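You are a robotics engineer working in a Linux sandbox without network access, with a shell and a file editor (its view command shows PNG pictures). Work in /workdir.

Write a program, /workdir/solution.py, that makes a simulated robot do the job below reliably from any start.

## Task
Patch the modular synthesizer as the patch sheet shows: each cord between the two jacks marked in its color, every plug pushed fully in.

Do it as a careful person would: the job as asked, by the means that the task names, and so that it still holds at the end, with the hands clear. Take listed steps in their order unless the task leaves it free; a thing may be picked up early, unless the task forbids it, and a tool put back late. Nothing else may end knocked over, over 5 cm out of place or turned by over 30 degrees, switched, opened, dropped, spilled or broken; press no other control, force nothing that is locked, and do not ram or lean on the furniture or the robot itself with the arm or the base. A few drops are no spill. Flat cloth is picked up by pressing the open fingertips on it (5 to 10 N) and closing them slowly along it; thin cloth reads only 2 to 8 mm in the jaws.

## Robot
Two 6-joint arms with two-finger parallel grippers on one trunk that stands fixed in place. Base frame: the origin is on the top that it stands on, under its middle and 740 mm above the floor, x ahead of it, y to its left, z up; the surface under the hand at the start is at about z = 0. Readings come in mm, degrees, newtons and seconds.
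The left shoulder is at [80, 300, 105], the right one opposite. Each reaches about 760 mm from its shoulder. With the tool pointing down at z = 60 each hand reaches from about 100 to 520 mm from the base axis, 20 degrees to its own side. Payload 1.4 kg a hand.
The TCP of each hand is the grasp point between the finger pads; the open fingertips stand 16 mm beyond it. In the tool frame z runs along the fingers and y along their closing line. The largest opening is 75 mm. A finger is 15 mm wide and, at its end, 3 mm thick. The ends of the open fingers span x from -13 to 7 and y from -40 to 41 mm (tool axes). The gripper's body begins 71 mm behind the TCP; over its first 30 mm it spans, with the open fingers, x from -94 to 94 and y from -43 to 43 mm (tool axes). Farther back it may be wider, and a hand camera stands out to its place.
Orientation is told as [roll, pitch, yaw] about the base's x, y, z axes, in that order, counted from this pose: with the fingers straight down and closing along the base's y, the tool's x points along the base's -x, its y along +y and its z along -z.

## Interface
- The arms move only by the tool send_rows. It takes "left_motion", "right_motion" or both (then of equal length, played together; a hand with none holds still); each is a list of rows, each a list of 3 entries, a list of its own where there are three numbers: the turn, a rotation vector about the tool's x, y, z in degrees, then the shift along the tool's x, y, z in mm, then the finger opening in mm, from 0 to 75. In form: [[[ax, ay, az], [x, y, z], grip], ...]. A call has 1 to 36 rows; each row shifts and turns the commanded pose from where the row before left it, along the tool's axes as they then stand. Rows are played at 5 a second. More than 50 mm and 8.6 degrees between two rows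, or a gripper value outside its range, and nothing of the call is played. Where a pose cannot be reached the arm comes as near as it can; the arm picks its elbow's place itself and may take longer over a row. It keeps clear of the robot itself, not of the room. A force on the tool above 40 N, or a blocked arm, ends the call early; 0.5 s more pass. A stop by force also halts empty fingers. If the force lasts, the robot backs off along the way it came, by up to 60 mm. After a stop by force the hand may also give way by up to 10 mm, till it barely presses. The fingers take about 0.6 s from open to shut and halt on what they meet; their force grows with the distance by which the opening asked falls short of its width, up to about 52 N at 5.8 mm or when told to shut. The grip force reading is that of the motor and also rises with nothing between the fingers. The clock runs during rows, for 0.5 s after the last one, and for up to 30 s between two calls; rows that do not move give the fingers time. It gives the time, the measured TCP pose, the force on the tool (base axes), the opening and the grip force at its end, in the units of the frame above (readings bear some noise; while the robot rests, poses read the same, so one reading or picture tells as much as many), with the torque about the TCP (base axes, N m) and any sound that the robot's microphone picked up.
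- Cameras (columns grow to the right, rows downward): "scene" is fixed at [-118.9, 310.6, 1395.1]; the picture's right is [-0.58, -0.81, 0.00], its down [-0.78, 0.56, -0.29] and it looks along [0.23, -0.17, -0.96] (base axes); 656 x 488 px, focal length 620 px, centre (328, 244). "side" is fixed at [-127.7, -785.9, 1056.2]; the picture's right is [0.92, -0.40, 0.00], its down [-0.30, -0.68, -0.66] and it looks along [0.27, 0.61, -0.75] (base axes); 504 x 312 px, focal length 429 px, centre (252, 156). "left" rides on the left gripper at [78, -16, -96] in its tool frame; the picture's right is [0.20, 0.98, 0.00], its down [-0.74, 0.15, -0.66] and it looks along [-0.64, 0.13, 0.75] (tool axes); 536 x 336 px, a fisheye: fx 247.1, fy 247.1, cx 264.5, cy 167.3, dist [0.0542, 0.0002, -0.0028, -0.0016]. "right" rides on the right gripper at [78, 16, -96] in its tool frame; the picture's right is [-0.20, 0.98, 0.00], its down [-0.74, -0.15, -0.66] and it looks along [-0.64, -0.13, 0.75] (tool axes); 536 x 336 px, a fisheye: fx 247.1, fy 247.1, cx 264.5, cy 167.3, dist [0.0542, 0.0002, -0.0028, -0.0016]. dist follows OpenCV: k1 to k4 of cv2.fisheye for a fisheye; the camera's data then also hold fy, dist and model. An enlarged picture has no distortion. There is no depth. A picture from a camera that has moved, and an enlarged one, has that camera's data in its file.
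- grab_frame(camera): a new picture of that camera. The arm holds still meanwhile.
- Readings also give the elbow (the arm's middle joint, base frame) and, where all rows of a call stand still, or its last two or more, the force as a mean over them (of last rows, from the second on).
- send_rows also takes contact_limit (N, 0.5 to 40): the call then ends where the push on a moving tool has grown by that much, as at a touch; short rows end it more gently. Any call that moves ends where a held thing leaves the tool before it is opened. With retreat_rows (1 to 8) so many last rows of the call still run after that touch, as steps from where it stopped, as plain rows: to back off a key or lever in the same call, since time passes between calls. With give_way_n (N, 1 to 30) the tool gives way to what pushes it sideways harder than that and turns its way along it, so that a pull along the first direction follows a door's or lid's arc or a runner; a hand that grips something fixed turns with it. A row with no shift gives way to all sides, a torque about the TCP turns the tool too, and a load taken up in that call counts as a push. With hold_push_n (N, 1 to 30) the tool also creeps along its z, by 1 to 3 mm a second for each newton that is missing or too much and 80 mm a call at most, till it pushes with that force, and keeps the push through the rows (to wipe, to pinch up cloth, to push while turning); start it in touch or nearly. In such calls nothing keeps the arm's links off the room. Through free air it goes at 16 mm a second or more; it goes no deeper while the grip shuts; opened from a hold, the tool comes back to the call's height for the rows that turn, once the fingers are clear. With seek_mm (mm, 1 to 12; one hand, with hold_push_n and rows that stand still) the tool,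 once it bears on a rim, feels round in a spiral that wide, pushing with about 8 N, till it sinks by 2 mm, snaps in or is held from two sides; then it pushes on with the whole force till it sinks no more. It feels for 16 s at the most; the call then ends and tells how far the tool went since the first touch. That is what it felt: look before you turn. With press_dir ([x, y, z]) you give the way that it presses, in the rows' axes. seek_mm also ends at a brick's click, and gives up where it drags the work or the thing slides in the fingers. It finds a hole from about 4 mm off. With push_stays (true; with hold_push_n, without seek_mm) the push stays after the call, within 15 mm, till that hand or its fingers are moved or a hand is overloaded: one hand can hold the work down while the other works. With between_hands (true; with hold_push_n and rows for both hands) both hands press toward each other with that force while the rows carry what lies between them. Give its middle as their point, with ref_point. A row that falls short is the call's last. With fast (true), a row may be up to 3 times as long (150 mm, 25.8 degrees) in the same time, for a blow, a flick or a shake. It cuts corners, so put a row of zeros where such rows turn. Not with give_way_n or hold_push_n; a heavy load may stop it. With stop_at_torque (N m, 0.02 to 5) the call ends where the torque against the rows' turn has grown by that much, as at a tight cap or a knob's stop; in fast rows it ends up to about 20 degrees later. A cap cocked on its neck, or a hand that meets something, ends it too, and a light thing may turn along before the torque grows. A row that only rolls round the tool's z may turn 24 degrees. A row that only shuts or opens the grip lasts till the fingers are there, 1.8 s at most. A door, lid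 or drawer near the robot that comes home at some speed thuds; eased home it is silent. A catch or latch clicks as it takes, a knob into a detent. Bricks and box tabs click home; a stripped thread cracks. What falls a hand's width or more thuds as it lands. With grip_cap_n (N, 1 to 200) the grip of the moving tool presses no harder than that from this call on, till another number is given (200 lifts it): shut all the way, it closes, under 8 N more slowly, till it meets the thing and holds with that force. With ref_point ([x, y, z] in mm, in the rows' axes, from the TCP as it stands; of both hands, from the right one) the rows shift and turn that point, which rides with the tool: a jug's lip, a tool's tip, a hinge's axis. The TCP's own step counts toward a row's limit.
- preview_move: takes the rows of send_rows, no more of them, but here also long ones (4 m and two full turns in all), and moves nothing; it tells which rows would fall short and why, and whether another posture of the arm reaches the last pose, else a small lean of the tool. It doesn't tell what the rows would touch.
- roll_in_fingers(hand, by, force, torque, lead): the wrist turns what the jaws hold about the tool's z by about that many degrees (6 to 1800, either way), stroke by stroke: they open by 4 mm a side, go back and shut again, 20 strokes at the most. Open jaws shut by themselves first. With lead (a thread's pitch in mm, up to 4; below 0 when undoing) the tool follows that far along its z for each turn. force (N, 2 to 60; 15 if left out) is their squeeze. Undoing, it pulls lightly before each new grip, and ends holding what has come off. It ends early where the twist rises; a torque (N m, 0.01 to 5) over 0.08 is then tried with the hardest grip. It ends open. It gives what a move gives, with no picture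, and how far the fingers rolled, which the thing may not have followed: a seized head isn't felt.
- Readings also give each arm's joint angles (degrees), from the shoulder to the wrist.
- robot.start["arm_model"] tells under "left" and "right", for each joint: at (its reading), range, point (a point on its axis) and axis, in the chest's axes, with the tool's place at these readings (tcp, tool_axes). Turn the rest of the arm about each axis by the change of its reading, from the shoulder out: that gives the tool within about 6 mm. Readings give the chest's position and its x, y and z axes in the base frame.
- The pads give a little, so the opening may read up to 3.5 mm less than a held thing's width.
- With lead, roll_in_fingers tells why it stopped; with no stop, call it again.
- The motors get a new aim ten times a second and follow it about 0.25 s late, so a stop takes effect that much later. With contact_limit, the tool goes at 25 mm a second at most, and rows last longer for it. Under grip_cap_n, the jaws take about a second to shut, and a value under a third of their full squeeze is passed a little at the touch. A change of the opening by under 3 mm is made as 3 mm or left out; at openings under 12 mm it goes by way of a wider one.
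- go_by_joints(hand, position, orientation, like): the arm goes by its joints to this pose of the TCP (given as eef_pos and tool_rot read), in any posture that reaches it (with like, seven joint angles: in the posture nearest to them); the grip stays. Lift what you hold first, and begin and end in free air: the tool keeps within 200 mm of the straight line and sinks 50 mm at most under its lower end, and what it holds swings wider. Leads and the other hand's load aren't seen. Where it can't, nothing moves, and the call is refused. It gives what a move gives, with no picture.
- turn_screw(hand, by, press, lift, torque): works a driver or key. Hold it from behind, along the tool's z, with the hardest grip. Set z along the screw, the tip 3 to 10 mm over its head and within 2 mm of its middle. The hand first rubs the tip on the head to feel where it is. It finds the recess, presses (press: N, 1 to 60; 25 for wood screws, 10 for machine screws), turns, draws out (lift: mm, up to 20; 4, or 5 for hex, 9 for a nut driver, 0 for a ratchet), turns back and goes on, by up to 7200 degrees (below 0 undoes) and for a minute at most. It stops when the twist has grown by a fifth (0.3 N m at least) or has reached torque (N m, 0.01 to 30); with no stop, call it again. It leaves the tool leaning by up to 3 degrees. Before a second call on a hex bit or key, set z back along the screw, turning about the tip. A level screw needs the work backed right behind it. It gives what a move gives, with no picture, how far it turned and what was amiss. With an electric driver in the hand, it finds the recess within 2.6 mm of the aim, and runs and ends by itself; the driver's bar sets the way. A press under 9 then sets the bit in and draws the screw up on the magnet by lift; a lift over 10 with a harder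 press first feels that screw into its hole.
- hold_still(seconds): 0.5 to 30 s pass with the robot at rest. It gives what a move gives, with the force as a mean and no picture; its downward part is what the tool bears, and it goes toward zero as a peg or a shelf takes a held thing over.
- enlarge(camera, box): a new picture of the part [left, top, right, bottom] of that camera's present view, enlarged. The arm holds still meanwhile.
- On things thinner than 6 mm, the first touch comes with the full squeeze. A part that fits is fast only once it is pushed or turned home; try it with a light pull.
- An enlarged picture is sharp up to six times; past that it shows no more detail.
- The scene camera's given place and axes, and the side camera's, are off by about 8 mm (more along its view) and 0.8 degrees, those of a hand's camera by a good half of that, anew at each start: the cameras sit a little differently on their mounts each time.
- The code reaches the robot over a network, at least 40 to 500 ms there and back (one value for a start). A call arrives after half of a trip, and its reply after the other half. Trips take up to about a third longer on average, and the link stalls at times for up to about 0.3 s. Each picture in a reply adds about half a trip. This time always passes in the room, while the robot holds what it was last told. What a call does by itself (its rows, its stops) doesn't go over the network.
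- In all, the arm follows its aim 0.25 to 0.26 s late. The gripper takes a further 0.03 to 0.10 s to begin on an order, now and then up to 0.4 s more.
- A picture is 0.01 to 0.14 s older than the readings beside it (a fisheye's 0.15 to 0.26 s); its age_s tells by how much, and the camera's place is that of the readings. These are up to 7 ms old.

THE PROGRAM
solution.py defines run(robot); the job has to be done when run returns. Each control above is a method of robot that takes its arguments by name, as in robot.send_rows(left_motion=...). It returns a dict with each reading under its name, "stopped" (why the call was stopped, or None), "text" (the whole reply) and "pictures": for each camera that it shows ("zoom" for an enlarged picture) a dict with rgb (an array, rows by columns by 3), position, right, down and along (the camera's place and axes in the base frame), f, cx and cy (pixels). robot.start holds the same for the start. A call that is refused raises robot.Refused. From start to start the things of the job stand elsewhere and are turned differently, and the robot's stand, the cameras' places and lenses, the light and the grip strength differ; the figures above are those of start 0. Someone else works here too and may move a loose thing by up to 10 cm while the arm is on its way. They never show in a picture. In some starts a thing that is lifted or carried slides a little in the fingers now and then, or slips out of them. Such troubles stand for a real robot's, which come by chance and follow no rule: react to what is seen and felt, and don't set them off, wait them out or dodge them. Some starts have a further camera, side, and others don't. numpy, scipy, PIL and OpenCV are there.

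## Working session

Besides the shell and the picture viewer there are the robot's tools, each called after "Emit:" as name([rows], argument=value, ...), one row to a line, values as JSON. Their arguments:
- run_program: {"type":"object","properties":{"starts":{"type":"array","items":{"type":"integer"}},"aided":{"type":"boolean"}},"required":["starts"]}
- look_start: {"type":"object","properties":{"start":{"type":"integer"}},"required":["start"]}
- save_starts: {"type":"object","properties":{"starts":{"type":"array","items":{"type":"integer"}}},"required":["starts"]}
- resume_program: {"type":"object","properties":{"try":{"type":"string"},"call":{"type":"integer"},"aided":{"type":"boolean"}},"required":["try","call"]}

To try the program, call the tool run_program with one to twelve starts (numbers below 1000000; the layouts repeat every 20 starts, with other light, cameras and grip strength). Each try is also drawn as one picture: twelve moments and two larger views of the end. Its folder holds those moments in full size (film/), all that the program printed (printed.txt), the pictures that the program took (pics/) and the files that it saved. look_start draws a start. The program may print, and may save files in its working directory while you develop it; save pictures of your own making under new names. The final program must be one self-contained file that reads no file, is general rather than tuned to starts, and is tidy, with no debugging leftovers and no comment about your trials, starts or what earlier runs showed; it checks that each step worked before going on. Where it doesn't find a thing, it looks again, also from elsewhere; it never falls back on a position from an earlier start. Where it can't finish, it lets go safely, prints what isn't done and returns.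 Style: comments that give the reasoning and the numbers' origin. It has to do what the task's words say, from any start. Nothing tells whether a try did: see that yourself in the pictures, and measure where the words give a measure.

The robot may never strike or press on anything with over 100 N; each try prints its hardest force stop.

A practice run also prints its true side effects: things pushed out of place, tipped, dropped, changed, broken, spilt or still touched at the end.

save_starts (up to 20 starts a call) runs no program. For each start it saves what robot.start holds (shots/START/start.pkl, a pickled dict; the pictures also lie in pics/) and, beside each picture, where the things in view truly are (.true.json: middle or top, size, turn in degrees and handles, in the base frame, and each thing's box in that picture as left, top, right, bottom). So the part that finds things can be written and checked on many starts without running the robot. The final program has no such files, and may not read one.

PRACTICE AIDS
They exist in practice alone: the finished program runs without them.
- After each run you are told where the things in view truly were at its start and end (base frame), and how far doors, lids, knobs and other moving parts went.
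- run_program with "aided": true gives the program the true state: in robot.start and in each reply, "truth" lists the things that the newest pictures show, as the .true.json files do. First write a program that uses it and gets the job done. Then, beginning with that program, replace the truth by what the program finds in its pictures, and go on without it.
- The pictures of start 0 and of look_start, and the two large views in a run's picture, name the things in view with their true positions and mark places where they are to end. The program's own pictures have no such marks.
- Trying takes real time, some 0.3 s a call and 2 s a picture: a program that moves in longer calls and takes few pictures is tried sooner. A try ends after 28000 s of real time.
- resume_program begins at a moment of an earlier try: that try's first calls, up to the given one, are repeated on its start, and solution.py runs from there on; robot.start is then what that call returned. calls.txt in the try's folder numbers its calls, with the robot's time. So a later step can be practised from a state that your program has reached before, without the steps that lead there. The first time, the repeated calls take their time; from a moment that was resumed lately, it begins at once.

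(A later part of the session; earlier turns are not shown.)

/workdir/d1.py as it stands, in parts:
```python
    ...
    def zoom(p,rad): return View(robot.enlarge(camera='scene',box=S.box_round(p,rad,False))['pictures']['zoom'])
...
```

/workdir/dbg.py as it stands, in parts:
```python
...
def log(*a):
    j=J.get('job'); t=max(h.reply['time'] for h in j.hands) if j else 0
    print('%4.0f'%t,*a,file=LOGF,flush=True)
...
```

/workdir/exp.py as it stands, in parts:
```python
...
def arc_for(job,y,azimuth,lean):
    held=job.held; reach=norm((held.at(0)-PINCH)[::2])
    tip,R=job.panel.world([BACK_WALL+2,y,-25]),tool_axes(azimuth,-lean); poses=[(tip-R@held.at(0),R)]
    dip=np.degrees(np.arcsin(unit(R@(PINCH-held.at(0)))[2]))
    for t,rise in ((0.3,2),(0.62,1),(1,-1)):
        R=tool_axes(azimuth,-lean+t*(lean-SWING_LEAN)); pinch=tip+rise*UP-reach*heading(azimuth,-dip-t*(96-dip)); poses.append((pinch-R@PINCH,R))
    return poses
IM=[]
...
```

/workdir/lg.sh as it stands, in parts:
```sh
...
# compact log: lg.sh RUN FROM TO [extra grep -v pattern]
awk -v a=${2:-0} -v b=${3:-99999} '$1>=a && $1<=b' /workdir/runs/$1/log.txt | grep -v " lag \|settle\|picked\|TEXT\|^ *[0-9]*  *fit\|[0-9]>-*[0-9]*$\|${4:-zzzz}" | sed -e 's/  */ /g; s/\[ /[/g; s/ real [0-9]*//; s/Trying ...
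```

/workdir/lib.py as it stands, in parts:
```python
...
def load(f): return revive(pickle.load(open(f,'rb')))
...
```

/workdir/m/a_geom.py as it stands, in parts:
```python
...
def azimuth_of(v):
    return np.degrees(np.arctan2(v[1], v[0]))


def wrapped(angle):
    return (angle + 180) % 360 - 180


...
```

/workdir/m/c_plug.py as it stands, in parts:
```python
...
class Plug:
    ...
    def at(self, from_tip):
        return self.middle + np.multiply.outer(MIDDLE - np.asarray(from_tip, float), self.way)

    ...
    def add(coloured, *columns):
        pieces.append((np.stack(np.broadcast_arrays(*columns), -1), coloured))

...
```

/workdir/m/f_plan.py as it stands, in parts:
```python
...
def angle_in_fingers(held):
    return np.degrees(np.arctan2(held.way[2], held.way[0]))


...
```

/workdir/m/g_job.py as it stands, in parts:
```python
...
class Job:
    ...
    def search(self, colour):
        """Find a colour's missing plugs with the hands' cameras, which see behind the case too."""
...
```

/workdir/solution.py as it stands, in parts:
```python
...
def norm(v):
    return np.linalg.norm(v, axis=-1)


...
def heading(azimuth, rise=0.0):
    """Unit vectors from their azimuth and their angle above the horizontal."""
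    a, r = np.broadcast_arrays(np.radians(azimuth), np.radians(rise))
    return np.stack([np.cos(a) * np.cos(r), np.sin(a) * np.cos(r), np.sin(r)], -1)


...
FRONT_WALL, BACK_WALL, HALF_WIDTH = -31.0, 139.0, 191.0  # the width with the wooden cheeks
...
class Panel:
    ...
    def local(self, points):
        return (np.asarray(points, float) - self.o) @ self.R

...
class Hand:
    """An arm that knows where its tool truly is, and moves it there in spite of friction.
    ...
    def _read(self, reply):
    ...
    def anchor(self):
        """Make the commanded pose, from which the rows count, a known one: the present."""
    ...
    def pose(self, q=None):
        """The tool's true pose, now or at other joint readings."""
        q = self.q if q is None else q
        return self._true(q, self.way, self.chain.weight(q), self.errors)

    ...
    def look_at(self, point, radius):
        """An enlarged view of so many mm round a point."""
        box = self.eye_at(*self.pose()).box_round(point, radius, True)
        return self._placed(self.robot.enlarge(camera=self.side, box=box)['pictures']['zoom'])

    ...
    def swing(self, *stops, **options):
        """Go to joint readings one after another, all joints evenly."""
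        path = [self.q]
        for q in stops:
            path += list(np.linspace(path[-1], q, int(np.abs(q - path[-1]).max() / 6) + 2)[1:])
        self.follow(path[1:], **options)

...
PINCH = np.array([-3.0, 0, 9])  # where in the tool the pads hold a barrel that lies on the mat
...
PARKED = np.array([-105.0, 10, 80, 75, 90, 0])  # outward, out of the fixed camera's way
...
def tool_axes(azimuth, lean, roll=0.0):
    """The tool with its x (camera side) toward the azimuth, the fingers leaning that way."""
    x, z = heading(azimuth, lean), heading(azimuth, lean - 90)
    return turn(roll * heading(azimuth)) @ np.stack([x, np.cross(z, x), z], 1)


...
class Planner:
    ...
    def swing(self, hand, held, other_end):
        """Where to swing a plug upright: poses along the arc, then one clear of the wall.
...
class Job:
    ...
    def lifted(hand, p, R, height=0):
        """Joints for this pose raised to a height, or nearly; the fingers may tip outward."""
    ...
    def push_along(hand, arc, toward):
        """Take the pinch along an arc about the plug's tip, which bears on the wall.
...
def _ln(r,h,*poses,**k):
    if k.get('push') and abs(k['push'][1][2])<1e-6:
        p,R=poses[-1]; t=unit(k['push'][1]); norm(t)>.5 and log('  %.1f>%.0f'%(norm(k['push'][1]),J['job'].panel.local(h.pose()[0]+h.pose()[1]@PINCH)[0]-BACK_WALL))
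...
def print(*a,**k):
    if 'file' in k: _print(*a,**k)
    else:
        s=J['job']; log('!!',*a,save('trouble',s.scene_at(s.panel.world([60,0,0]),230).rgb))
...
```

```bash
cd /workdir; cat exp_swing.py; cat > exp_body.py <<'E'
other=job.hands[1]; other._read(robot.start); other.opening=75.; other.anchor()
p,R=hand.pose(); target=p+R@PINCH+[-20,0,10]
Ro=job.panel.R@tool_axes(C.get('oaz',-100),-35); eye=target-260*(Ro@other.mount_R)[:,2]; P=eye-Ro@other.mount_p
q=job.lifted(other,P,Ro); print('other',q,job.panel.local(other.pose(q)[0]))
other.swing(np.r_[q[0],PARKED[1:]],q,opening=75)
def pic(hand=hand,other=other,target=target,job=job):
    a=other.look_at(target,75).rgb; b=hand.look_at(hand.pose()[0],70).rgb
    IM.append(cv2.resize(a,(400,400),interpolation=cv2.INTER_AREA)); IM.append(cv2.resize(b,(400,400),interpolation=cv2.INTER_AREA))
out=[]; _ln=Hand.line; pic()
def ln(h,*a,_ln=_ln,job=job,out=out,pic=pic,**k):
    try: _ln(h,*a,**k)
    finally:
        if k.get('push'): P,R=h.pose(); out.append('%.1f>%.0f'%(norm(k['push'][1]),job.panel.local(P+R@PINCH)[0]-BACK_WALL)); pic()
Hand.line=ln
arc=arc_for(job,y,azimuth,lean)
try: job.push_along(hand,arc,heading(azimuth))
finally: print(*out)
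E
echo '{"start":712,"run":"028_start712","hand":0,"survey":43,"held":47}' > exp.json; cat m/*.py exp.py > solution.py
```

```text
G=C.get('grip',6)
arc=arc_for(job,y,azimuth,lean); toward=heading(azimuth)
if G!=6: hand.command(rest=3,grip_cap_n=G)
pinches = np.array([p + R @ PINCH for p, R in arc]); out=[]
stations, spin, force = pinches @ toward, turn_vector(arc[-1][1] @ arc[0][1].T), 1.5*G/6
try:
    for _ in range(20):
        p, R = hand.pose()
        now = (p + R @ PINCH) @ toward
        if now > stations[-1] - C.get('short',2.5): break
        goal = min(max(now, stations[0]) + 7, stations[-1])
        pinch = pinches[0] + (goal - stations[0]) * toward
        pinch[2] = np.interp(goal - 3, stations, pinches[:, 2])-C.get('press',0)*np.interp(goal,stations[[0,-1]],[0,1])
        R = turn(spin * np.interp(goal, stations[[0, -1]], [0, 1])) @ arc[0][1]
        hand.line((pinch - R @ PINCH, R), step=4, free=False, push=(PINCH, force * toward))
        lag = (pinch - R @ PINCH - hand.pose()[0]) @ toward
        P,R=hand.pose(); out.append('%.1f>%.0f/%.0f'%(force,*(job.panel.local(P+R@PINCH)[::2]-[BACK_WALL,0])))
        force += np.clip(0.18 * lag, -0.7, min(0.7, 5.5*G/6 - force))
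    hand.command(rest=4, grip_cap_n=FIRM_GRIP)
    clear=arc[-1][0]-16*toward+4*UP,arc[-1][1]
    hand.line(clear,free=False); job.glide(hand,clear[0]+20*UP,clear[1])
    job.held.middle = job.held.middle + [-4, 0, 2]; job.held.way=heading(0,50)
finally: print(*out); shot(job,hand,'end')
```

Emit:
resume_program(try="028_start712", call=520)

```text
start 712: the program ran to its end; ended at 1056 s after 29 calls; force stops 0; side effects: patch green a is still touched; patch green is still touched; picture: runs/039_start712/film.png
truly, at the start (base frame, mm): red patch cord middle [367.0, -253.0, 12.0]; red patch plug middle [239.0, -229.0, 16.0], turned -92.0 degrees; red patch plug middle [238.0, -269.0, 16.0], turned -92.0 degrees; yellow patch cord middle [382.0, 317.0, 12.0]; yellow patch plug middle [255.0, 341.0, 16.0], turned -92.0 degrees; yellow patch plug middle [253.0, 301.0, 16.0], turned -92.0 degrees; blue patch cord middle [386.0, 477.0, 12.0]; blue patch plug middle [259.0, 501.0, 16.0], turned -92.0 degrees; blue patch plug middle [258.0, 461.0, 16.0], turned -92.0 degrees; green patch cord middle [384.0, 397.0, 12.0]; green patch plug middle [257.0, 421.0, 16.0], turned -92.0 degrees; green patch plug middle [256.0, 381.0, 16.0], turned -92.0 degrees; orange patch cord middle [364.0, -333.0, 12.0]; orange patch plug middle [237.0, -309.0, 16.0], turned -92.0 degrees; orange patch plug middle [236.0, -349.0, 16.0], turned -92.0 degrees; purple patch cord middle [369.0, -173.0, 12.0]
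truly, at the end (base frame, mm): red patch cord middle [328.0, 206.0, 96.0]; red patch plug middle [256.0, 230.0, 67.0], turned -72.0 degrees; red patch plug middle [300.0, 141.0, 67.0], turned -37.0 degrees; yellow patch cord middle [262.0, 73.0, 97.0]; yellow patch plug middle [297.0, 52.0, 67.0], turned -132.0 degrees; yellow patch plug middle [255.0, 186.0, 67.0], turned -81.0 degrees; blue patch cord middle [387.0, 477.0, 12.0]; blue patch plug middle [259.0, 501.0, 16.0], turned -92.0 degrees; blue patch plug middle [258.0, 461.0, 16.0], turned -91.0 degrees; green patch cord middle [328.0, 26.0, 107.0]; green patch plug middle [396.0, -10.0, 75.0], turned -134.0 degrees; green patch plug middle [254.0, 141.0, 80.0], turned -108.0 degrees; orange patch cord middle [364.0, -333.0, 12.0]; orange patch plug middle [237.0, -309.0, 16.0], turned -91.0 degrees; orange patch plug middle [236.0, -349.0, 16.0], turned -92.0 degrees; purple patch cord middle [369.0, -173.0, 12.0]
lean 37 -34.13096675557386 slant 3.8883551913532983 tip [144.9 -90.8 -30.1]
other [ 19.5   0.7 108.9  49.3  60.7 -53. ] [ 117.6 -217.2   48. ]
1.5>36 2.2>28 2.1>22 2.2>17 2.7>8 2.3>4 2.8>-0 3.3>-2
```

```bash
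cd /workdir; python3 - <<'E'
import cv2,numpy as np
im=cv2.imread('runs/039_start712/m.png'); T=[im[r:r+400,c:c+400] for r in range(0,im.shape[0],400) for c in range(0,1600,400)]
ks=[0,2,4,5,8]
cv2.imwrite('v/a.png',np.vstack([np.hstack([T[2*k] for k in ks]),np.hstack([T[2*k+1] for k in ks])]))
E
```

```text
(no output)
```

View /workdir/v/a.png

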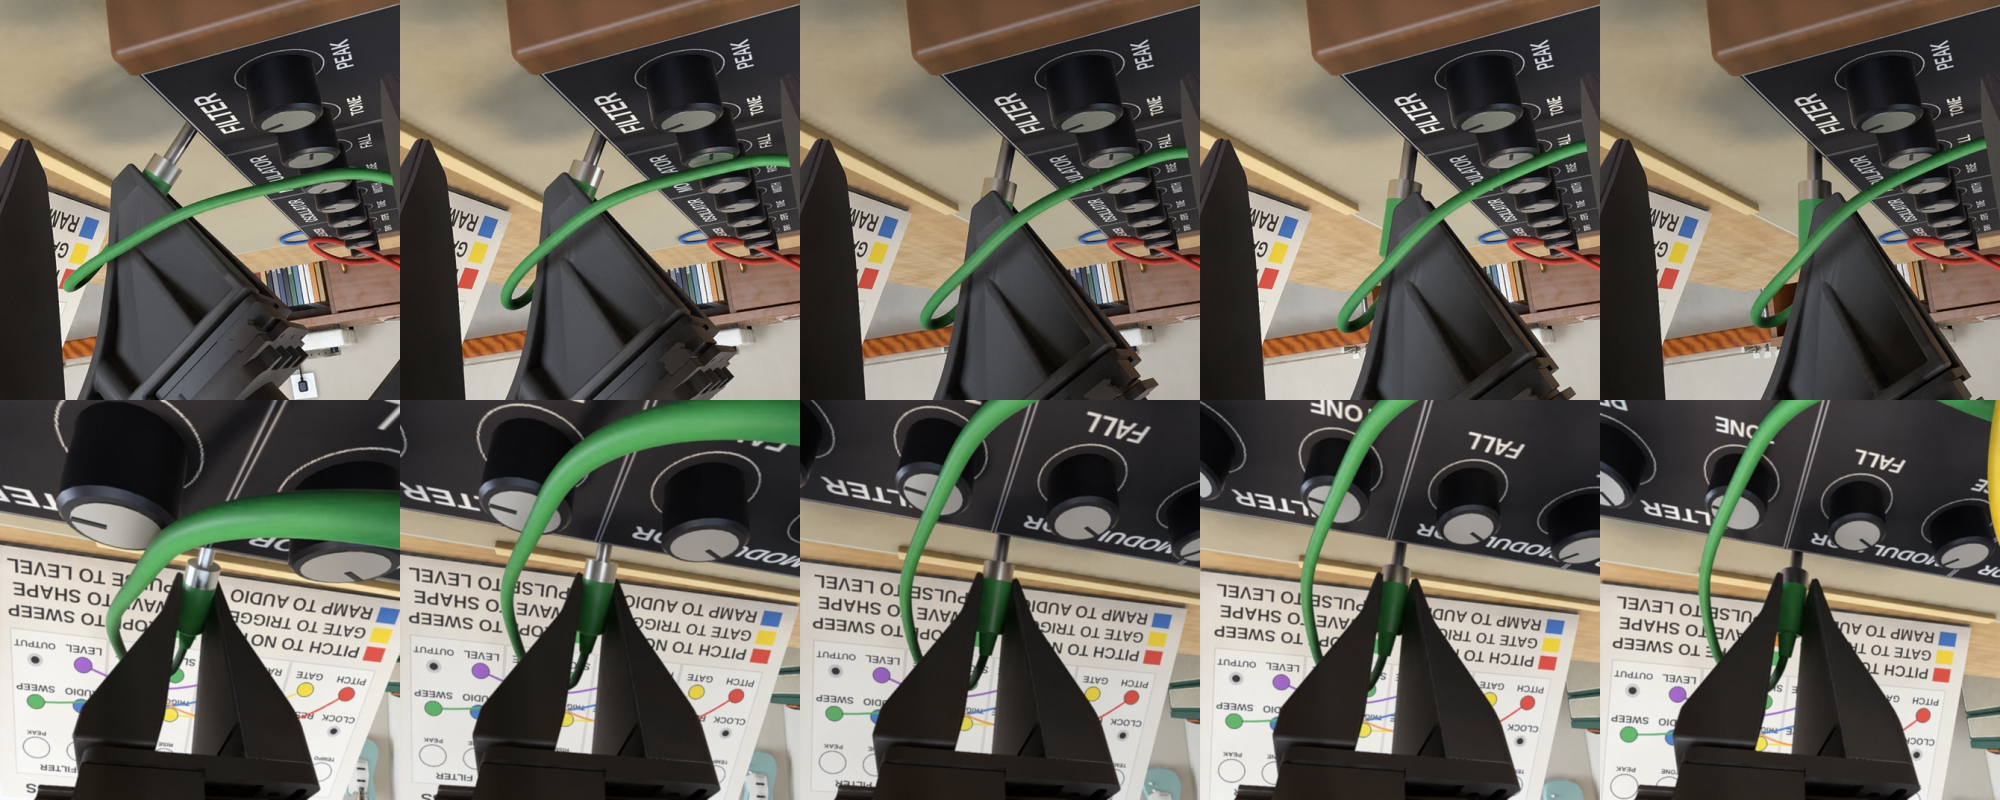

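```bash
cd /workdir; cat > sw5.py <<'E'
import re,sys,glob,pickle,numpy as np
from lib import *
rows=[]
for f in sorted(sum((glob.glob('runs/%s*/log.txt'%a) for a in sys.argv[1:]),[])):
    L=open(f).read().split('\n'); i=0; d=f[:-7]; hand='?'; nsur=None; sunk=0
    while i<len(L):
        if ' SURVEY ' in L[i]: nsur=int(L[i].split()[2])
        if re.search(r' pick [lr]',L[i]): hand=L[i].split()[2]
        if ' floor ' in L[i]: sunk=float(L[i].split()[2])
        if re.search(r'\d>-?\d+$',L[i]):
            j=i; seq=[]
            while re.search(r'\d>-?\d+$',L[j]): seq.append([float(v) for v in L[j].split()[-1].split('>')]); j+=1
            k=i
            while not re.search(r' held \d+ ',L[k]): k-=1
            m=j
            while not re.search(r' held \d+ |!!',L[m]): m+=1
            H=lambda l:load(d+'k%03d_held.pkl'%int(re.search(r'held (\d+)',l).group(1)))['fit']
            a=H(L[k]); b=None if '!!' in L[m] or re.search(r' w[0-5]\.',L[m]) else H(L[m])
            S=pickle.load(open(d+'k%03d_survey.pkl'%nsur,'rb')); js=[J for J,p in S['standing'].items() if p['colour']==a.colour]
            rows.append(dict(run=f[5:17],t=L[i].split()[0],hand=hand,c=a.colour,a=a,b=b,js=js,seq=np.array(seq),sunk=sunk,py=S['panel']['o'][1])); i=j
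        i+=1
pickle.dump([{**r,'a':r['a'].__dict__,'b':r['b'] and r['b'].__dict__} for r in rows],open('sw5.pkl','wb'))
E
python3 sw5.py 026 027 028 038; cat > sw6.py <<'E'
from lib import *
import collections
R=pickle.load(open('sw5.pkl','rb'))
for r in R:
    r['a']=Plug(**r['a']); r['b']=r['b'] and Plug(**r['b']); r['a0']=angle_in_fingers(r['a'])
    r['cr']=(r['b'].at(61)-r['a'].at(61))[::2] if r['b'] else None
    r['jump']=np.max(-np.diff(r['seq'][:,1])) if len(r['seq'])>1 else 0
seen=set(); G=collections.defaultdict(list)
for r in R:
    key=(r['run'],r['c'],len(r['js'])); r['first']=key not in seen; seen.add(key)
    G[r['run'][:3]=='038',r['c'],len(r['js']),r['hand'],r['first']].append(r)
for k in sorted(G):
    S=G[k]; C=np.array([r['cr'] for r in S if r['b'] and angle_in_fingers(r['b'])>45]).reshape(-1,2)
    if len(S)>2 or any(r['b'] is None for r in S): print(*k,'n',len(S),'drops',sum(r['b'] is None for r in S),'a0 %.0f'%np.mean([r['a0'] for r in S]),'z0 %.0f'%np.mean([r['a'].middle[2] for r in S]),'creep',C.mean(0) if len(C) else '',C.std(0) if len(C) else '','F %.1f'%np.mean([r['seq'][:,0].max() for r in S]),'js',collections.Counter(j for r in S for j in r['js']).most_common(3))
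E
python3 sw6.py
```

```text
Traceback (most recent call last):
  File "/workdir/sw6.py", line 5, in <module>
    r['a']=Plug(**r['a']); r['b']=r['b'] and Plug(**r['b']); r['a0']=angle_in_fingers(r['a'])
           ~~~~^^^^^^^^^^
TypeError: Plug.__init__() got an unexpected keyword argument 'cls'
```

```bash
cd /workdir; sed -i "s/r\['a'\]=Plug(\*\*r\['a'\]); r\['b'\]=r\['b'\] and Plug(\*\*r\['b'\])/r['a']=revive(r['a']); r['b']=r['b'] and revive(r['b'])/" sw6.py; python3 sw6.py
```

```text
False blue 0 l False n 9 drops 4 a0 18 z0 7 creep [ 1.8 -5.3] [0.6 3.7] F 3.3 js []
False blue 0 l True n 18 drops 0 a0 25 z0 10 creep [ 2.5 -1.7] [1.4 1.9] F 2.0 js []
False blue 1 l True n 18 drops 1 a0 11 z0 7 creep [ 1.2 -4. ] [1.9 3. ] F 3.0 js [(2, 18)]
False green 0 l False n 13 drops 4 a0 6 z0 11 creep [ 2.1 -5.6] [2. 1.] F 3.4 js []
False green 0 l True n 19 drops 0 a0 25 z0 9 creep [ 2.7 -1.4] [1.4 2. ] F 2.1 js []
False green 1 l False n 8 drops 2 a0 25 z0 10 creep [ 0.5 -2.9] [1.7 4.5] F 3.8 js [(2, 5), (4, 3)]
False green 1 l True n 19 drops 5 a0 2 z0 9 creep [ 1.1 -5.6] [1.1 2.4] F 3.9 js [(2, 19)]
False green 1 r False n 5 drops 3 a0 24 z0 10 creep [-0.1 -1.8] [0.9 1.3] F 2.6 js [(2, 5)]
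False orange 0 l False n 5 drops 1 a0 17 z0 8 creep [ 1.1 -5.3] [1.4 6. ] F 3.7 js []
False orange 0 r False n 9 drops 4 a0 16 z0 10 creep [ 0.7 -1.6] [1.1 1.5] F 3.7 js []
False orange 0 r True n 18 drops 0 a0 25 z0 8 creep [ 1.6 -0.1] [1.1 1.7] F 1.9 js []
False orange 1 l True n 4 drops 0 a0 20 z0 10 creep [ 0.6 -1.1] [1.2 2.2] F 3.1 js [(5, 4)]
False orange 1 r False n 5 drops 3 a0 14 z0 10 creep [ 2.7 -2.7] [0.2 0.6] F 2.9 js [(5, 3), (14, 2)]
False orange 1 r True n 14 drops 1 a0 16 z0 6 creep [ 2.4 -2.3] [2.2 3.2] F 3.5 js [(5, 13), (14, 1)]
False purple 0 r True n 18 drops 0 a0 25 z0 10 creep [ 1.9 -1.3] [0.9 1.5] F 1.9 js []
False purple 1 l True n 8 drops 0 a0 4 z0 7 creep [ 1.1 -4.8] [1.2 1.3] F 3.3 js [(6, 8)]
False purple 1 r True n 10 drops 1 a0 10 z0 10 creep [ 1.2 -2.9] [1.  1.8] F 3.0 js [(6, 10)]
False red 0 r True n 18 drops 0 a0 25 z0 8 creep [ 3. -2.] [2.3 2.9] F 2.1 js []
False red 1 l False n 2 drops 1 a0 26 z0 11 creep [ 0.1 -2.2] [0. 0.] F 1.9 js [(6, 2)]
False red 1 l True n 5 drops 1 a0 16 z0 10 creep [ 2.3 -4.4] [1.8 1.3] F 3.0 js [(6, 4), (14, 1)]
False red 1 r True n 14 drops 0 a0 9 z0 8 creep [ 1.9 -4.6] [2.3 2.9] F 3.5 js [(6, 8), (14, 6)]
False yellow 0 l True n 19 drops 0 a0 25 z0 10 creep [ 1.7 -0.4] [1.  1.3] F 2.2 js []
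False yellow 1 l True n 19 drops 1 a0 7 z0 13 creep [ 1.4 -5.1] [1.7 2.8] F 2.9 js [(1, 19)]
True blue 0 l True n 10 drops 0 a0 25 z0 12 creep [ 2.3 -1.8] [0.8 0.9] F 1.9 js []
True blue 1 l False n 8 drops 4 a0 23 z0 11 creep [ 0.4 -4.3] [1.9 2.9] F 2.6 js [(2, 8)]
True blue 1 l True n 10 drops 1 a0 17 z0 7 creep [ 2.4 -2.5] [1.2 1.4] F 3.0 js [(2, 10)]
True blue 1 r False n 1 drops 1 a0 35 z0 14 creep   F 1.9 js [(2, 1)]
True green 0 l True n 10 drops 0 a0 25 z0 11 creep [ 3.2 -2.9] [0.6 0.7] F 1.8 js []
True green 1 l True n 10 drops 4 a0 8 z0 9 creep [ 1.3 -4.3] [1.2 1.7] F 3.0 js [(2, 10)]
True green 1 r False n 7 drops 0 a0 25 z0 13 creep [-0.1 -0.1] [0.8 1.5] F 2.9 js [(2, 7)]
True orange 0 r True n 10 drops 0 a0 24 z0 9 creep [ 2.6 -2.2] [1.3 2.1] F 1.7 js []
True orange 1 r True n 8 drops 0 a0 10 z0 7 creep [ 2.7 -4.7] [1.  1.5] F 2.7 js [(5, 8)]
True purple 0 r True n 9 drops 0 a0 25 z0 14 creep [ 1.8 -1.7] [1.  1.3] F 1.6 js []
True purple 1 l True n 5 drops 0 a0 4 z0 8 creep [ 2.1 -3.9] [1.3 1.8] F 2.5 js [(6, 5)]
True purple 1 r True n 5 drops 0 a0 6 z0 11 creep [ 1.3 -4.5] [0.7 2.6] F 2.3 js [(6, 5)]
True red 0 r True n 9 drops 0 a0 25 z0 10 creep [ 3. -3.] [0.7 1. ] F 1.9 js []
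True red 1 l True n 3 drops 0 a0 16 z0 9 creep [ 1.5 -1.7] [0.5 0.4] F 2.9 js [(6, 2), (0, 1)]
True red 1 r True n 7 drops 0 a0 7 z0 9 creep [ 2.2 -4.9] [1.2 1.9] F 2.4 js [(14, 5), (6, 2)]
True yellow 0 l True n 10 drops 0 a0 25 z0 13 creep [ 2.2 -2.1] [0.9 1.3] F 1.7 js []
True yellow 1 l True n 10 drops 0 a0 7 z0 13 creep [ 2.4 -4.7] [1.  1.8] F 2.2 js [(1, 10)]
```

```bash
cd /workdir; sed -n 500,524p runs/028_start712/calls.txt | cut -c1-200; python3 - <<'E'
import glob,json
fs=sorted(glob.glob('/workdir/runs/028_start712/pics/*.json'),key=lambda f:int(f.split('/')[-1].split('_')[0])); print(len(fs),fs[100:103]); print(json.load(open(fs[101])))
E
```

```text
500 990.7 s send_rows
501 991.0 s enlarge
502 993.4 s send_rows
503 995.5 s send_rows
504 996.8 s send_rows
505 1000.1 s send_rows
506 1001.6 s send_rows
507 1002.0 s enlarge
508 1006.1 s send_rows
509 1007.8 s send_rows
510 1009.5 s send_rows
511 1011.4 s send_rows
512 1013.0 s send_rows
513 1014.8 s send_rows
514 1016.9 s send_rows
515 1017.3 s enlarge
516 1023.3 s send_rows
517 1024.8 s send_rows
518 1026.3 s send_rows
519 1027.8 s send_rows
520 1029.3 s send_rows
521 1031.5 s send_rows
522 1033.5 s send_rows
523 1035.2 s send_rows
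524 1036.9 s send_rows
260 ['/workdir/runs/028_start712/pics/516_left.json', '/workdir/runs/028_start712/pics/517_zoom.json', '/workdir/runs/028_start712/pics/540_zoom.json']
{'position': [126.3, 124.1, 198.7], 'right': [-0.197, 0.9694, -0.1463], 'down': [0.4477, 0.2216, 0.8663], 'along': [0.8722, 0.1052, -0.4777], 'f': 839.0, 'cx': 273.5, 'cy': 386.2, 'age_s': 0.187}
```

```bash
cd /workdir; cat > sw7.py <<'E'
exec(open('sw6.py').read().split('for k in sorted(G)')[0])
import os
cache={}
for r in R:
    d='runs/%s/'%r['run']
    if d not in cache:
        C=[l.split() for l in open(d+'calls.txt') if l[0].isdigit()]
        E=[float(c[1]) for c in C if c[3]=='enlarge']
        Z=sorted(glob.glob(d+'pics/*zoom.json'),key=lambda f:int(f.split('/')[-1].split('_')[0]))
        cache[d]=np.array(E),Z
    E,Z=cache[d]; k=np.searchsorted(E,float(r['t']))-1
    r['pic']=Z[k] if len(E)==len(Z) else None
    r['y']=json.load(open(Z[k]))['position'][1]-r['py']+(-16 if r['hand']=='r' else 16) if r['pic'] else np.nan
for c in ('green','blue','yellow','red','orange','purple'):
    S=sorted([r for r in R if r['c']==c and r['js']],key=lambda r:(r['hand'],r['y']))
    print(c,' '.join('%s%.0f%s'%(r['hand'],r['y'],'*(a%.0f)'%r['a0'] if r['b'] is None else '') for r in S))
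pickle.dump([(r['run'],r['t'],r['c'],r['hand'],r['js'],r['y'],r['b'] is None,r['pic']) for r in R],open('sw7.pkl','wb'))
E
python3 sw7.py
```

```text
green l-151 l-110 l-107 l-101 l-100 l-99 l-95*(a14) l-94*(a22) l-94 l-94 l-93 l-93*(a11) l-93 l-93 l-89 l-89 l-89*(a17) l-88 l-88 l-88 l-88 l-87*(a-9) l-86*(a12) l-86*(a23) l-85 l-82 l-81 l-81 l-80*(a27) l-79 l-79*(a11) l-79 l-78*(a-14) l-78 l-78*(a-1) l-74 l-70 r-109 r-106*(a22) r-100 r-97 r-96 r-94 r-93 r-88*(a32) r-85 r-85 r-83*(a27) r-66
blue l-121 l-121*(a10) l-116 l-110 l-109*(a12) l-102 l-96 l-95 l-91 l-91 l-90 l-89 l-89 l-85 l-82 l-80 l-76 l-70 l31*(a26) l32 l33 l33 l34 l35 l35*(a26) l35*(a29) l36*(a33) l37 l38 l38 l38 l39 l39 l41 l43 l44 l45 l51 r-131*(a35)
yellow l-39 l-36 l-36 l-33 l-32 l-31 l-31 l-29 l-29 l-28 l-28 l-27 l-27 l-26 l-26 l-26 l-25*(a12) l-24 l-23 l-22 l-21 l-21 l-20 l-17 l-17 l-17 l-17 l-15 l-15 l-10 l-7
red l-16 l-9 l-6*(a15) l-5 l-4 l-1*(a27) l-0 l4 l5 l15 r-204 r-202 r-187 r-58 r-56 r-42 r-42 r-40 r-40 r-38 r-37 r-37 r-33 r-28 r-28 r-27 r-26 r-24 r-22 r-22 r-19 r-19
orange l-179 l-178 l-168 l-167 l-103 l29 r-188 r-158 r-154 r-153*(a32) r-152 r-149 r-146 r-146 r-145 r-143 r-142 r-141 r-141 r-141 r-141 r-139 r-135 r-132 r-127 r-121 r-120 r-117 r-117 r-108 r-92*(a-11) r13*(a2) r13*(a22)
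purple l-187 l-186 l-184 l-182 l-179 l-177 l-175 l-169 l-169 l-166 l-166 l-163 l-163 r-196 r-195 r-194 r-191 r-188*(a9) r-183 r-171 r-167 r-165 r-165 r-162 r-161 r-157 r-92 r-89 r-88 r-88
```

```bash
cd /workdir; cat >> sw7.py <<'E'
print()
st={}
for r in R:
    if not r['pic']: r['ty']=np.nan; continue
    n=int(r['run'].split('start')[1]); j=json.load(open(r['pic'])); A=np.array([j['right'],j['down'],j['along']]).T
    s=-1 if r['hand']=='l' else 1
    M=np.array([[-.2*s,.98,0],[-.74,-.15*s,-.66],[-.64,-.13*s,.75]]).T; Rt=A@np.linalg.inv(M); p=np.array(j['position'])-Rt@[78,16*s,-96]
    tip=p+Rt@r['a'].at(0); r['ty']=tip[1]-r['py']; r['sl']=wrapped(azimuth_of(Rt[:,0])-180)
for c in ('green','blue','yellow','red','orange','purple'):
  for sec in (0,1):
    S=sorted([r for r in R if r['c']==c and len(r['js'])==sec],key=lambda r:(r['hand'],r['ty']))
    print(c,sec,' '.join('%s%.0f%s'%(r['hand'],r['ty'],'*(%.0f)'%r['sl'] if r['b'] is None else '') for r in S))
E
python3 sw7.py | tail -12
```

```text
green 0 l-79*(4) l43 l44 l64*(14) l143*(6) l147 l154 l154 l159 l160 l160 l160 l161 l162 l163 l164 l165 l165 l166 l166 l166 l167 l167 l167 l168*(5) l168 l168 l169 l169 l169 l171 l171 l173 l174 l174 l177 l177 l177 l178 l178 l178 l192 r-127
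green 1 l-144 l-101*(2) l-100 l-100 l-98 l-97 l-97 l-97 l-97*(3) l-95 l-95*(2) l-94 l-92 l-91 l-91 l-90 l-89 l-89 l-88 l-88*(4) l-85 l-82 l-82 l-82*(5) l-80 l-80*(5) l-79 l-79 l-79 l-78*(5) l-71 l-71*(5) l-70*(3) l-69 l-67*(5) l-65*(4) l-65 r-91 r-87 r-83*(8) r-78 r-77*(2) r-77 r-76 r-76 r-73*(3) r-64 r-63 r-63
blue 0 l59*(0) l59 l60*(-1) l80*(-1) l130 l143 l149 l156 l157 l157 l160 l161 l162 l163 l163 l164 l165 l165 l166 l167 l167 l167 l167*(-1) l168 l169 l169 l170 l173 l173 l175 l176 l177 l178 l179 l180 l180 l191
blue 1 l-122*(4) l-121 l-114 l-113 l-109*(0) l-101 l-101 l-97 l-93 l-91 l-88 l-87 l-85 l-84 l-81 l-81 l-75 l-68 l29 l30 l32 l32*(-0) l33*(2) l33 l34*(1) l34*(1) l34 l37 l39 l39 l39 l40 l41 l43 l44 l45 l51 l56 r-126*(2)
yellow 0 l90 l91 l94 l95 l96 l97 l98 l100 l100 l101 l102 l102 l104 l104 l104 l104 l105 l105 l106 l107 l109 l110 l111 l111 l116 l116 l117 l117 l117 l125 l148
yellow 1 l-39 l-36 l-34 l-33 l-33 l-33 l-32 l-30 l-30 l-29 l-28 l-27 l-27 l-25 l-25 l-23 l-23 l-22 l-20 l-20 l-19 l-18*(5) l-18 l-15 l-15 l-14 l-8 l-8 l-4 l-4 l-3
red 0 l-190 l-181 r-180 r-177 r-176 r-171 r-171 r-170 r-170 r-169 r-169 r-168 r-168 r-167 r-167 r-164 r-164 r-163 r-163 r-162 r-160 r-160 r-159 r-158 r-158 r-156 r-155 r-152 r-147
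red 1 l-16 l-9 l-4 l-3*(2) l-3 l-1 l4 l4*(2) l6 l7 r-176 r-174 r-148 r-58 r-53 r-45 r-44 r-44 r-42 r-41 r-39 r-35 r-32 r-30 r-29 r-28 r-27 r-23 r-21 r-17 r-17 r-14
orange 0 l-170 l45 l65*(1) l67 l108 r-181 r-180 r-175 r-174 r-173 r-170 r-170 r-170 r-168 r-168 r-168 r-168 r-167 r-166 r-163 r-163 r-163 r-162 r-162 r-162 r-161 r-160*(-6) r-160 r-159 r-157 r-156 r-154 r-154 r-152 r-151 r-148 r-144 r-142 r-140*(-5) r-123 r-101*(-4) r-94*(-7)
orange 1 l-182 l-179 l-172 l-169 l-106 l29 r-167 r-160 r-158*(-5) r-155 r-152 r-150 r-150 r-149 r-149 r-147 r-145 r-145 r-141 r-140 r-139 r-137 r-137 r-133 r-130 r-124 r-120 r-120 r-119 r-107 r-100*(-5) r5*(-6) r6*(-7)
purple 0 l-189 l-160 r-173 r-168 r-163 r-154 r-153 r-151 r-151 r-149 r-149 r-148 r-147 r-145 r-144 r-144 r-144 r-142 r-141 r-139 r-139 r-136 r-136 r-134 r-130 r-130 r-128 r-128 r-119 r-96
purple 1 l-192 l-189 l-189 l-187 l-184 l-182 l-173 l-172 l-171 l-170 l-170 l-166 l-164 r-175 r-168 r-167 r-166 r-166 r-163 r-162 r-162 r-160 r-159 r-157 r-156 r-155*(23) r-100 r-92 r-87 r-86
```

```bash
cd /workdir; y(){ echo "-- $1"; awk -v a=$2 -v b=$3 '$1>=a && $1<=b' runs/038_start$1/log.txt | grep -v '>' | cut -c1-110 | sed 's/^ *[0-9]* *//' | tr '\n' '|' | sed 's/settle //g; s/  */ /g'; echo; }; y 802 170 300; y 813 170 300; y 813 400 530; y 811 1450 1580; y 817 280 410; y 817 480 1000; y 817 1500 1760; y 818 760 880; y 813 1240 1520
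```

```text
-- 802
held 6 [-4 14] -1,-0 a67 s0.29 w12.7 a26 T[]/1|enter 14|back 0.5 7|[0.2 1.6 0.5]|t0.8|[-0.2 -1.8 -3.6]|t1.5|[-0.3 -0.5 -0.3]|t1.3|[0.6 0.2 1.3]|t1.6|[-0.6 1.2 0.4]|t1.4|[ 0.7 0.2 -0.4]|t1.5|[0.7 1.7 0.2]|t1.5|missed: the plug did not find back jack 7|lag held [-0.2 1.6 -2.6 1.4 -0.6 -1. ]|lag held [-0.2 1.6 -2.6 1.4 -0.6 -1. ]|held 8 [-4 13] -1,-1 a67 s0.30 w12.7 a67 T[]/0|enter 14|back 0.0 9|[-0.1 -1.4 -2.4]|t0.9|[-0.5 0.9 2.6]|t10.2|pushed 14 n2 18.2 |in az 181|
-- 813
held 6 [-4 13] -0,-0 a70 s0.32 w12.6 a26 T[]/3|enter 14|back -0.5 7|[0.5 0.9 0.7]|t1.2|[-0.6 0.3 1.5]|t2.0|[-1.3 0.4 3.1]|t3.6|[-0.6 -0.3 0.4]|t1.6|[ 0.4 -0.1 0.4]|t1.9|[ 0.6 -0.2 0.1]|t1.3|[ 0.2 0.2 -0.6]|t1.2|missed: the plug did not find back jack 7|held 8 [-4 14] -0,-0 a70 s0.32 w12.6 a70 T[]/3|enter 14|back 0.0 9|[-0.8 0.4 0.3]|t1.3|[ 0.2 -0.2 0.8]|t8.5|pushed 14 n2 17.7 |in az 180|
-- 813
back 0.25 16|[ 0.9 -0.2 -2.6]|t-0.4|[ 0.2 -0.8 -0.2]|t2.0|[ 0.4 -4.2 -1.5]|t1.3|[ 0.5 -0.6 -1.8]|t1.5|[0.9 1.1 1.8]|t1.6|[1.8 1.4 2.8]|t1.5|[ 0. -0.3 -1.7]|t1.4|missed: the plug did not find back jack 3|held 17 [-4 14] -0,0 a68 s0.28 w12.6 a63 T[]/1|enter 10|lag held [-0.5 1.8 -3.3 2.1 -0.7 -0.8]|back -1.0 18|[1.6 0.3 2.9]|t1.4|[-2.2 -1.4 -3.9]|t4.4|
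-- 811
held 75 [-1 11] 1,1 a67 s0.25 w12.8 a21 T[]/7|enter 6|lag held [-0.1 -2.6 0.9 -0.4 -0.3 -0.6]|lag held [-0.1 -2.6 0.9 -0.4 -0.3 -0.6]|back -1.5 76|[0.9 3.4 2. ]|t1.3|[ 0.5 -0.3 -0.8]|t1.5|[-0.1 -0.5 -0.6]|t1.1|[-0.6 -0.2 -0.9]|t1.4|[-0.9 -1.4 0.3]|t2.3|[ 0.5 -1. 0.4]|t1.6|[1. 0.8 0.6]|t1.3|missed: the plug did not find front jack 7|lag held [ 0.2 1.7 -2.9 1.6 -0.3 0.3]|held 77 [-1 11] 1,1 a63 s0.28 w12.8 a67 T[]/5|enter 6|back -2.25 78|[ 0.4 -1. -2.6]|t-0.3|[-0.3 -0.5 -1.3]|t5.9|pushed 14 n2 19.3 |in az 190|
-- 817
held 13 [-7 9] -0,-1 a53 s0.25 w12.9 a9 T[]/14|enter 10|lag held [-0.6 -2.6 2. -1.8 1. 0.3]|lag held [-0.6 -2.6 2. -1.8 1. 0.3]|back -0.25 14|[ 1.1 -1.1 5.8]|t4.4|[0.6 0.4 2.9]|t-0.4|[-1. -2.5 -3.4]|t-0.7|lag held [ 0.3 -2.7 2.1 -2. 0.7 0.3]|[ 0.4 -0.3 -0.7]|t1.1|[ 0. -0.3 -0. ]|t-0.6|[ 0.2 -0.2 -0.4]|t-0.6|[1.1 2.4 0.1]|t-0.5|missed: the plug did not find back jack 3|held 15 [-3 3] 1,1 a70 s0.24 w12.6 a58 T[]/4|enter 10|back -3.25 16|[ 0.4 0.3 -0.1]|t-2.1|[ 0. -0.1 2.5]|t1.8|[-0.6 0.3 -0.2]|t1.7|
-- 817
[-0.4 0.3 -0.5]|took l [-3 5] -1,-0 a67 s0.00 az 180 w12.9|enter 0|back -1.5 20|[-0.6 0.1 0.2]|t1.3|[-0.5 -1. -0.8]|t9.3|pushed 14 n2 15.5 |pushed 14 n2 18.6 |in az 211|[-0.3 0.6 0.8]|pushed 33.5 n7 26.6 F15,24,26,28,30,31,4|took l [-3 7] 0,1 a67 s0.00 az 210 w12.9|REDO 0|enter 0|back None 21|[-0.2 0.4 -0.7]|t-1.8|[-0.4 0.4 -0.5]|t0.7|[ 1.1 -0. 0.1]|t1.1|[-0.3 -0.4 -0.2]|t0.7|[ 0.3 0.5 -0.2]|t8.6|pushed 14 n2 8.8 |pushed 14 n2 8.1 |back None 22|missed: the plug did not go into front jack 1|held 23 [-7 15] -3,-1 a65 s0.27 w12.9 a64 T[]/3|enter 0|no bearings|PANEL MOVED [240. 69.9 61. ]|missed: the synthesizer has moved|held 24 [-9 18] -3,0 a63 s0.28 w12.9 a65 T[]/3|enter 0|back 1.0 25|[ 0.4 -0.2 -0.4]|t6.8|[-0.6 0.2 -0.4]|t2.2|[-0.1 0.1 -0.5]|t2.3|[ 0.7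 0.2 -0.4]|t2.3|[ 0. 0.7 -0.3]|t2.2|[0.4 0.2 0.4]|t2.1|[0.2 0.2 0.4]|t1.9|missed: the plug did not find front jack 1|held 26 [-1 4] 0,1 a67 s0.30 w12.6 a68 T[]/0|enter 0|back -0.75 27|[-0.2 -0.2 0.5]|t-0.1|[-0.2 0.2 0.2]|t8.4|pushed 14 n2 11.5 |pushed 14 n2 17.2 |in az 220|[-0.6 0.5 0.9]|pushed 33.5 n6 30.6 snap F14,21,24,22,19,1|back 23.75 28|!! Trying again: the plug is not home in front jack 1. 29|SURVEY 30 10/10 real 1018|reach 0|back -1.0 31|[-0.2 -0.6 -0.3]|grip w=17.0 az 221|[ 0.1 -0.5 0.1]|[-0.2 -0.1 0.4]|pushed 33.5 n7 31.1 F21,27,30,29,32,32,5|heard pop|took l [-3 6] -0,1 a67 s0.00 az 222 w12.9|REDO 0|enter 0|back -0.75 32|[ 0.1 -0.9 0.1]|t1.3|[ 0.2 0.3 -0.6]|t9.6|pushed 14 n2 16.8 |in az 101|[-0.6 -0.2 0. ]|pushed 33.5 n3 29.7 snap F11,17,1|back -2.0 33|SEATED 0|SURVEY 34 10/10 y[ 25 229 -45] az176 r-8 z10 y[ 26 270 -45] az181 r-9 z8 real 1149|pick l |fit 35 y[ 23 229 -44] az177 r-5 s0.39 [12, 14]|fit 36 y[ 24 229 -44] az176 r-5 s0.36 [12]|floor 0.0 z26.7 e0.6 [-0.3 -0.1]|held 37 [-1 12] 1,1 a30 s0.34 w13.3 a29 |picked l p[ 31.7 229.5 -9.6] f[-0.3 0.4 -2.2] w13.3|
-- 817
held 68 [-4 14] 0,1 a66 s0.25 w12.6 a26 T[]/1|enter 15|back -0.5 69|[-0.6 -0.5 -0.4]|t0.8|[-0. -0.1 0.1]|t1.5|[ 0.2 -0.4 0.4]|t3.1|[0.6 0.9 0.4]|t3.4|[-0.7 -1.7 -3. ]|t3.6|[-0.2 -0.7 0.4]|t4.0|[-0.2 0. -1. ]|t4.5|pushed 14 n2 3.3 |pushed 14 n2 2.2 |back -0.5 70|missed: the plug did not go into back jack 8|lag held [ 0.3 2.6 1.3 -1.1 -1.4 0.6]|held 71 [-3 14] 0,0 a23 s0.26 w12.6 a65 T[]/45|held 72 [-3 15] 1,-1 a22 s0.26 w12.6 a23 |held 73 [-9 21] -0,2 a62 s0.26 w12.6 a22 T[]/5|enter 15|back -1.5 74|[-0.7 -0.6 0.1]|t4.6|[-0.1 -0.2 -0.1]|t2.4|[ 0.5 -0.1 0.4]|t2.7|[-0.6 -0.1 -0.9]|t2.9|[ 0.7 -0.3 -0.8]|t2.3|[-0.4 0.4 -0.7]|t2.3|[ 0.5 -0.3 0.3]|t2.7|missed: the plug did not find back jack 8|lag held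 [ 0.5 2.8 2. -1.1 -2.4 0.9]|held 75 [-3 15] -0,-0 a31 s0.26 w12.9 a65 T[]/37|held 76 [-4 15] -0,-1 a32 s0.28 w12.6 a31 |held 77 [-9 22] -0,2 a60 s0.26 w12.6 a32 T[]/7|enter 15|back 0.5 78|[-0.2 0.2 0.8]|t4.7|[-0.4 -0.2 -0. ]|t8.4|pushed 14 n2 11.0 |pushed 14 n2 18.7 |in az 180|lag [-0.7 1.3 -1.2 -1.3 2.7 0.6]|lag [-0.9 -0.4 0.4 -2.2 3.8 0.5]|lag [-1. 1.4 0.3 -2.8 3.8 -0.4]|[-5.4 0.5 -1. ]|
-- 818
[-0.2 -0.2 -0.1]|t0.9|[-0.4 0. 0.6]|t2.5|[0.2 1.1 0. ]|t2.2|[-0.2 -0.6 0.5]|t1.9|[0.2 0.3 0.7]|t3.2|[ 0.1 -0.3 0.3]|t5.1|pushed 14 n2 4.1 |pushed 14 n2 2.9 |back -1.5 35|missed: the plug did not go into back jack 5|held 36 [ 0 15] 1,0 a21 s0.26 w12.7 a67 T[]/46|held 37 [ 2 12] 0,-0 a19 s0.29 w12.7 a21 |held 38 [-3 17] -0,1 a67 s0.27 w12.7 a19 T[]/1|enter 12|back -0.5 39|
-- 813
held 58 [-4 15] -0,-0 a64 s0.30 w12.6 a25 T[]/3|enter 15|back 0.0 59|[-0.4 0.3 -1.3]|t1.5|[-0.7 -0.6 -1.1]|t1.2|[ 0.3 -0.2 1.4]|t9.0|pushed 14 n2 9.1 |pushed 14 n2 17.4 |in az 181|lag [-1. 1. 1.1 -1.9 3.5 0.4]|lag [-1.1 -0.8 1.1 -2.4 3.4 0.2]|[-3.8 0.7 -0.1]|pushed 33.5 n7 26.8 F23,25,27,25,28,29,4|took r [-6 7] 0,-1 a68 s0.00 az 179 w12.6|REDO 15|enter 15|back 0.5 60|[0.8 0.4 1.7]|t0.6|[0.2 0.7 1.2]|t8.6|pushed 14 n2 16.8 |in az 220|lag [ 0.1 0.9 0.7 -2.6 1.4 -0.7]|lag [ 0. 1. -1. -3. 1.6 -0.7]|lag [-0.1 1.1 -1.2 -3. 1.9 -0.7]|[-2.5 -1.5 -0.9]|pushed 33.5 n7 19.5 F20,24,26,27,27,30,4|back 6.75 61|!! Trying again: the plug is not home in back jack 8. 62|SURVEY 63 6/6 real 1626|reach 2|back 12.0 64|[ 2.1 -0.4 1.1]|took l [0 6] 1,1 a66 s0.00 az 180 w12.6|enter 4|back 1.0 65|[-0.5 -0.2 -0.2]|t0.2|[0.4 0.8 0.2]|t10.8|pushed 14 n2 18.2 |in az 180|[ 0.2 -0.2 0.2]|TEXT ['stops so far: 2, the hardest at 40 N', 'stopped in row 6 (left hand): the force on the tool passed|pushed 33.5 n2 29.5 snap F18|back -0.25 66|SEATED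 4|SURVEY 67 6/6 real 1749|reach 15|
```

```bash
cd /workdir; for r in 026 027 028 038; do echo $r runs $(grep -l END runs/${r}_*/log.txt | wc -l) enters $(cat runs/${r}_*/log.txt | grep -c ' enter ') redo $(cat runs/${r}_*/log.txt | grep -c 'REDO'); cat runs/${r}_*/log.txt | grep -o 'missed: [a-z ]*' | sed 's/\(back\|front\) jack//' | sort | uniq -c | tr '\n' ';'; echo; done; cat > en.py <<'E'
import re,sys,glob,numpy as np,collections
rows=[]
for f in sorted(sum((glob.glob('runs/%s*/log.txt'%a) for a in sys.argv[1:]),[])):
    L=open(f).read().split('\n')
    for i,l in enumerate(L):
        if ' enter ' not in l: continue
        k=i-1
        while not re.search(r'held \d|took',L[k]): k-=1
        m=re.search(r'\[ *(-?\d+) +(-?\d+)\] \S+ a(-?\d+)',L[k]); j=i+1; T=[]; S=[]; last=None
        while j<len(L) and not re.search('in az|missed|!!',L[j]):
            if 'settle' in L[j]: last=np.array(re.findall(r'-?\d+\.\d*',L[j].split('settle')[1]),float)
            if re.search(r'  t-?\d',L[j]): T.append(float(L[j].split()[-1][1:])); S.append(last)
            j+=1
        if j<len(L): rows.append((f[5:17],l.split()[0],'took' in L[k],*map(int,m.groups()),T,S,'in az' in L[j],int(l.split()[-1])))
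for took in (0,1):
  for lo,hi in((-9,6),(6,10),(10,13),(13,15),(15,17),(17,40)):
    S=[r for r in rows if r[2]==took and lo<=r[4]<hi]
    if S: print('took' if took else 'swung',lo,hi,len(S),'first hit %.2f'%np.mean([len(r[6])==2 and r[8] for r in S]),'miss %.2f'%np.mean([not r[8] for r in S]))
for lo,hi in((0,.7),(.7,1.2),(1.2,2),(2,9)):
    S=[r for r in rows if len(r[7])>1 and lo<=np.hypot(*r[7][1][:2])<hi]; print('settle',lo,hi,len(S),'first hit %.2f'%np.mean([len(r[6])==2 and r[8] for r in S]))
print(collections.Counter(len(r[6])-1 for r in rows if r[8]))
for lo,hi in((-9,-2),(-2,0),(0,1),(1,2),(2,3),(3,4),(4,9)):
    S=[r for r in rows if len(r[7])>1 and lo<=r[6][0]<hi]; print('t0',lo,hi,len(S),'first hit %.2f'%np.mean([len(r[6])==2 and r[8] for r in S]),'miss %.2f'%np.mean([not r[8] for r in S]))
E
python3 en.py 027 028; python3 en.py 038
```

```text
026 runs 6 enters 121 redo 0
      3 missed: the plug did not find  ;      1 missed: the plug did not go into  ;     30 missed: the plug has slid in the fingers;      4 missed: the synthesizer has moved;
027 runs 6 enters 103 redo 0
      6 missed: the plug did not find  ;      1 missed: the plug did not go into  ;      1 missed: the plug has slid in the fingers;
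028 runs 7 enters 121 redo 4
      4 missed: the plug did not find  ;      2 missed: the plug did not go into  ;      3 missed: the plug has slid in the fingers;      5 missed: the tip is not where it was seen;
038 runs 10 enters 173 redo 5
      8 missed: the plug did not find  ;      3 missed: the plug did not go into  ;      3 missed: the plug has slid in the fingers;      1 missed: the synthesizer has moved;      1 missed: the tip is not where it was seen;
swung -9 6 7 first hit 0.14 miss 0.57
swung 6 10 32 first hit 0.62 miss 0.25
swung 10 13 49 first hit 0.78 miss 0.06
swung 13 15 38 first hit 0.84 miss 0.05
swung 15 17 39 first hit 0.72 miss 0.05
swung 17 40 25 first hit 0.76 miss 0.12
took -9 6 10 first hit 0.90 miss 0.10
took 6 10 24 first hit 0.96 miss 0.04
settle 0 0.7 139 first hit 0.83
settle 0.7 1.2 30 first hit 0.90
settle 1.2 2 26 first hit 0.73
settle 2 9 18 first hit 0.50
Counter({1: 170, 2: 13, 3: 12, 4: 5})
t0 -9 -2 0 first hit nan miss nan
t0 -2 0 8 first hit 0.75 miss 0.25
t0 0 1 46 first hit 0.76 miss 0.13
t0 1 2 45 first hit 0.89 miss 0.00
t0 2 3 35 first hit 0.83 miss 0.00
t0 3 4 35 first hit 0.77 miss 0.00
t0 4 9 44 first hit 0.75 miss 0.11
swung -9 6 4 first hit 0.50 miss 0.25
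swung 6 10 9 first hit 0.78 miss 0.22
swung 10 13 21 first hit 0.71 miss 0.10
swung 13 15 42 first hit 0.83 miss 0.10
swung 15 17 28 first hit 0.79 miss 0.07
swung 17 40 35 first hit 0.80 miss 0.11
took -9 6 14 first hit 1.00 miss 0.00
took 6 10 18 first hit 0.83 miss 0.06
took 10 13 2 first hit 1.00 miss 0.00
settle 0 0.7 98 first hit 0.84
settle 0.7 1.2 37 first hit 0.84
settle 1.2 2 22 first hit 0.91
settle 2 9 11 first hit 0.64
Counter({1: 140, 2: 11, 4: 5, 3: 1})
t0 -9 -2 1 first hit 0.00 miss 0.00
t0 -2 0 17 first hit 0.71 miss 0.12
t0 0 1 43 first hit 0.84 miss 0.07
t0 1 2 71 first hit 0.89 miss 0.04
t0 2 3 23 first hit 0.96 miss 0.00
t0 3 4 7 first hit 0.71 miss 0.00
t0 4 9 6 first hit 0.33 miss 0.50
numpy/_core/fromnumeric.py:3860: RuntimeWarning: Mean of empty slice.
  return _methods._mean(a, axis=axis, dtype=dtype,
numpy/_core/_methods.py:144: RuntimeWarning: invalid value encountered in scalar divide
  ret = ret.dtype.type(ret / rcount)
```

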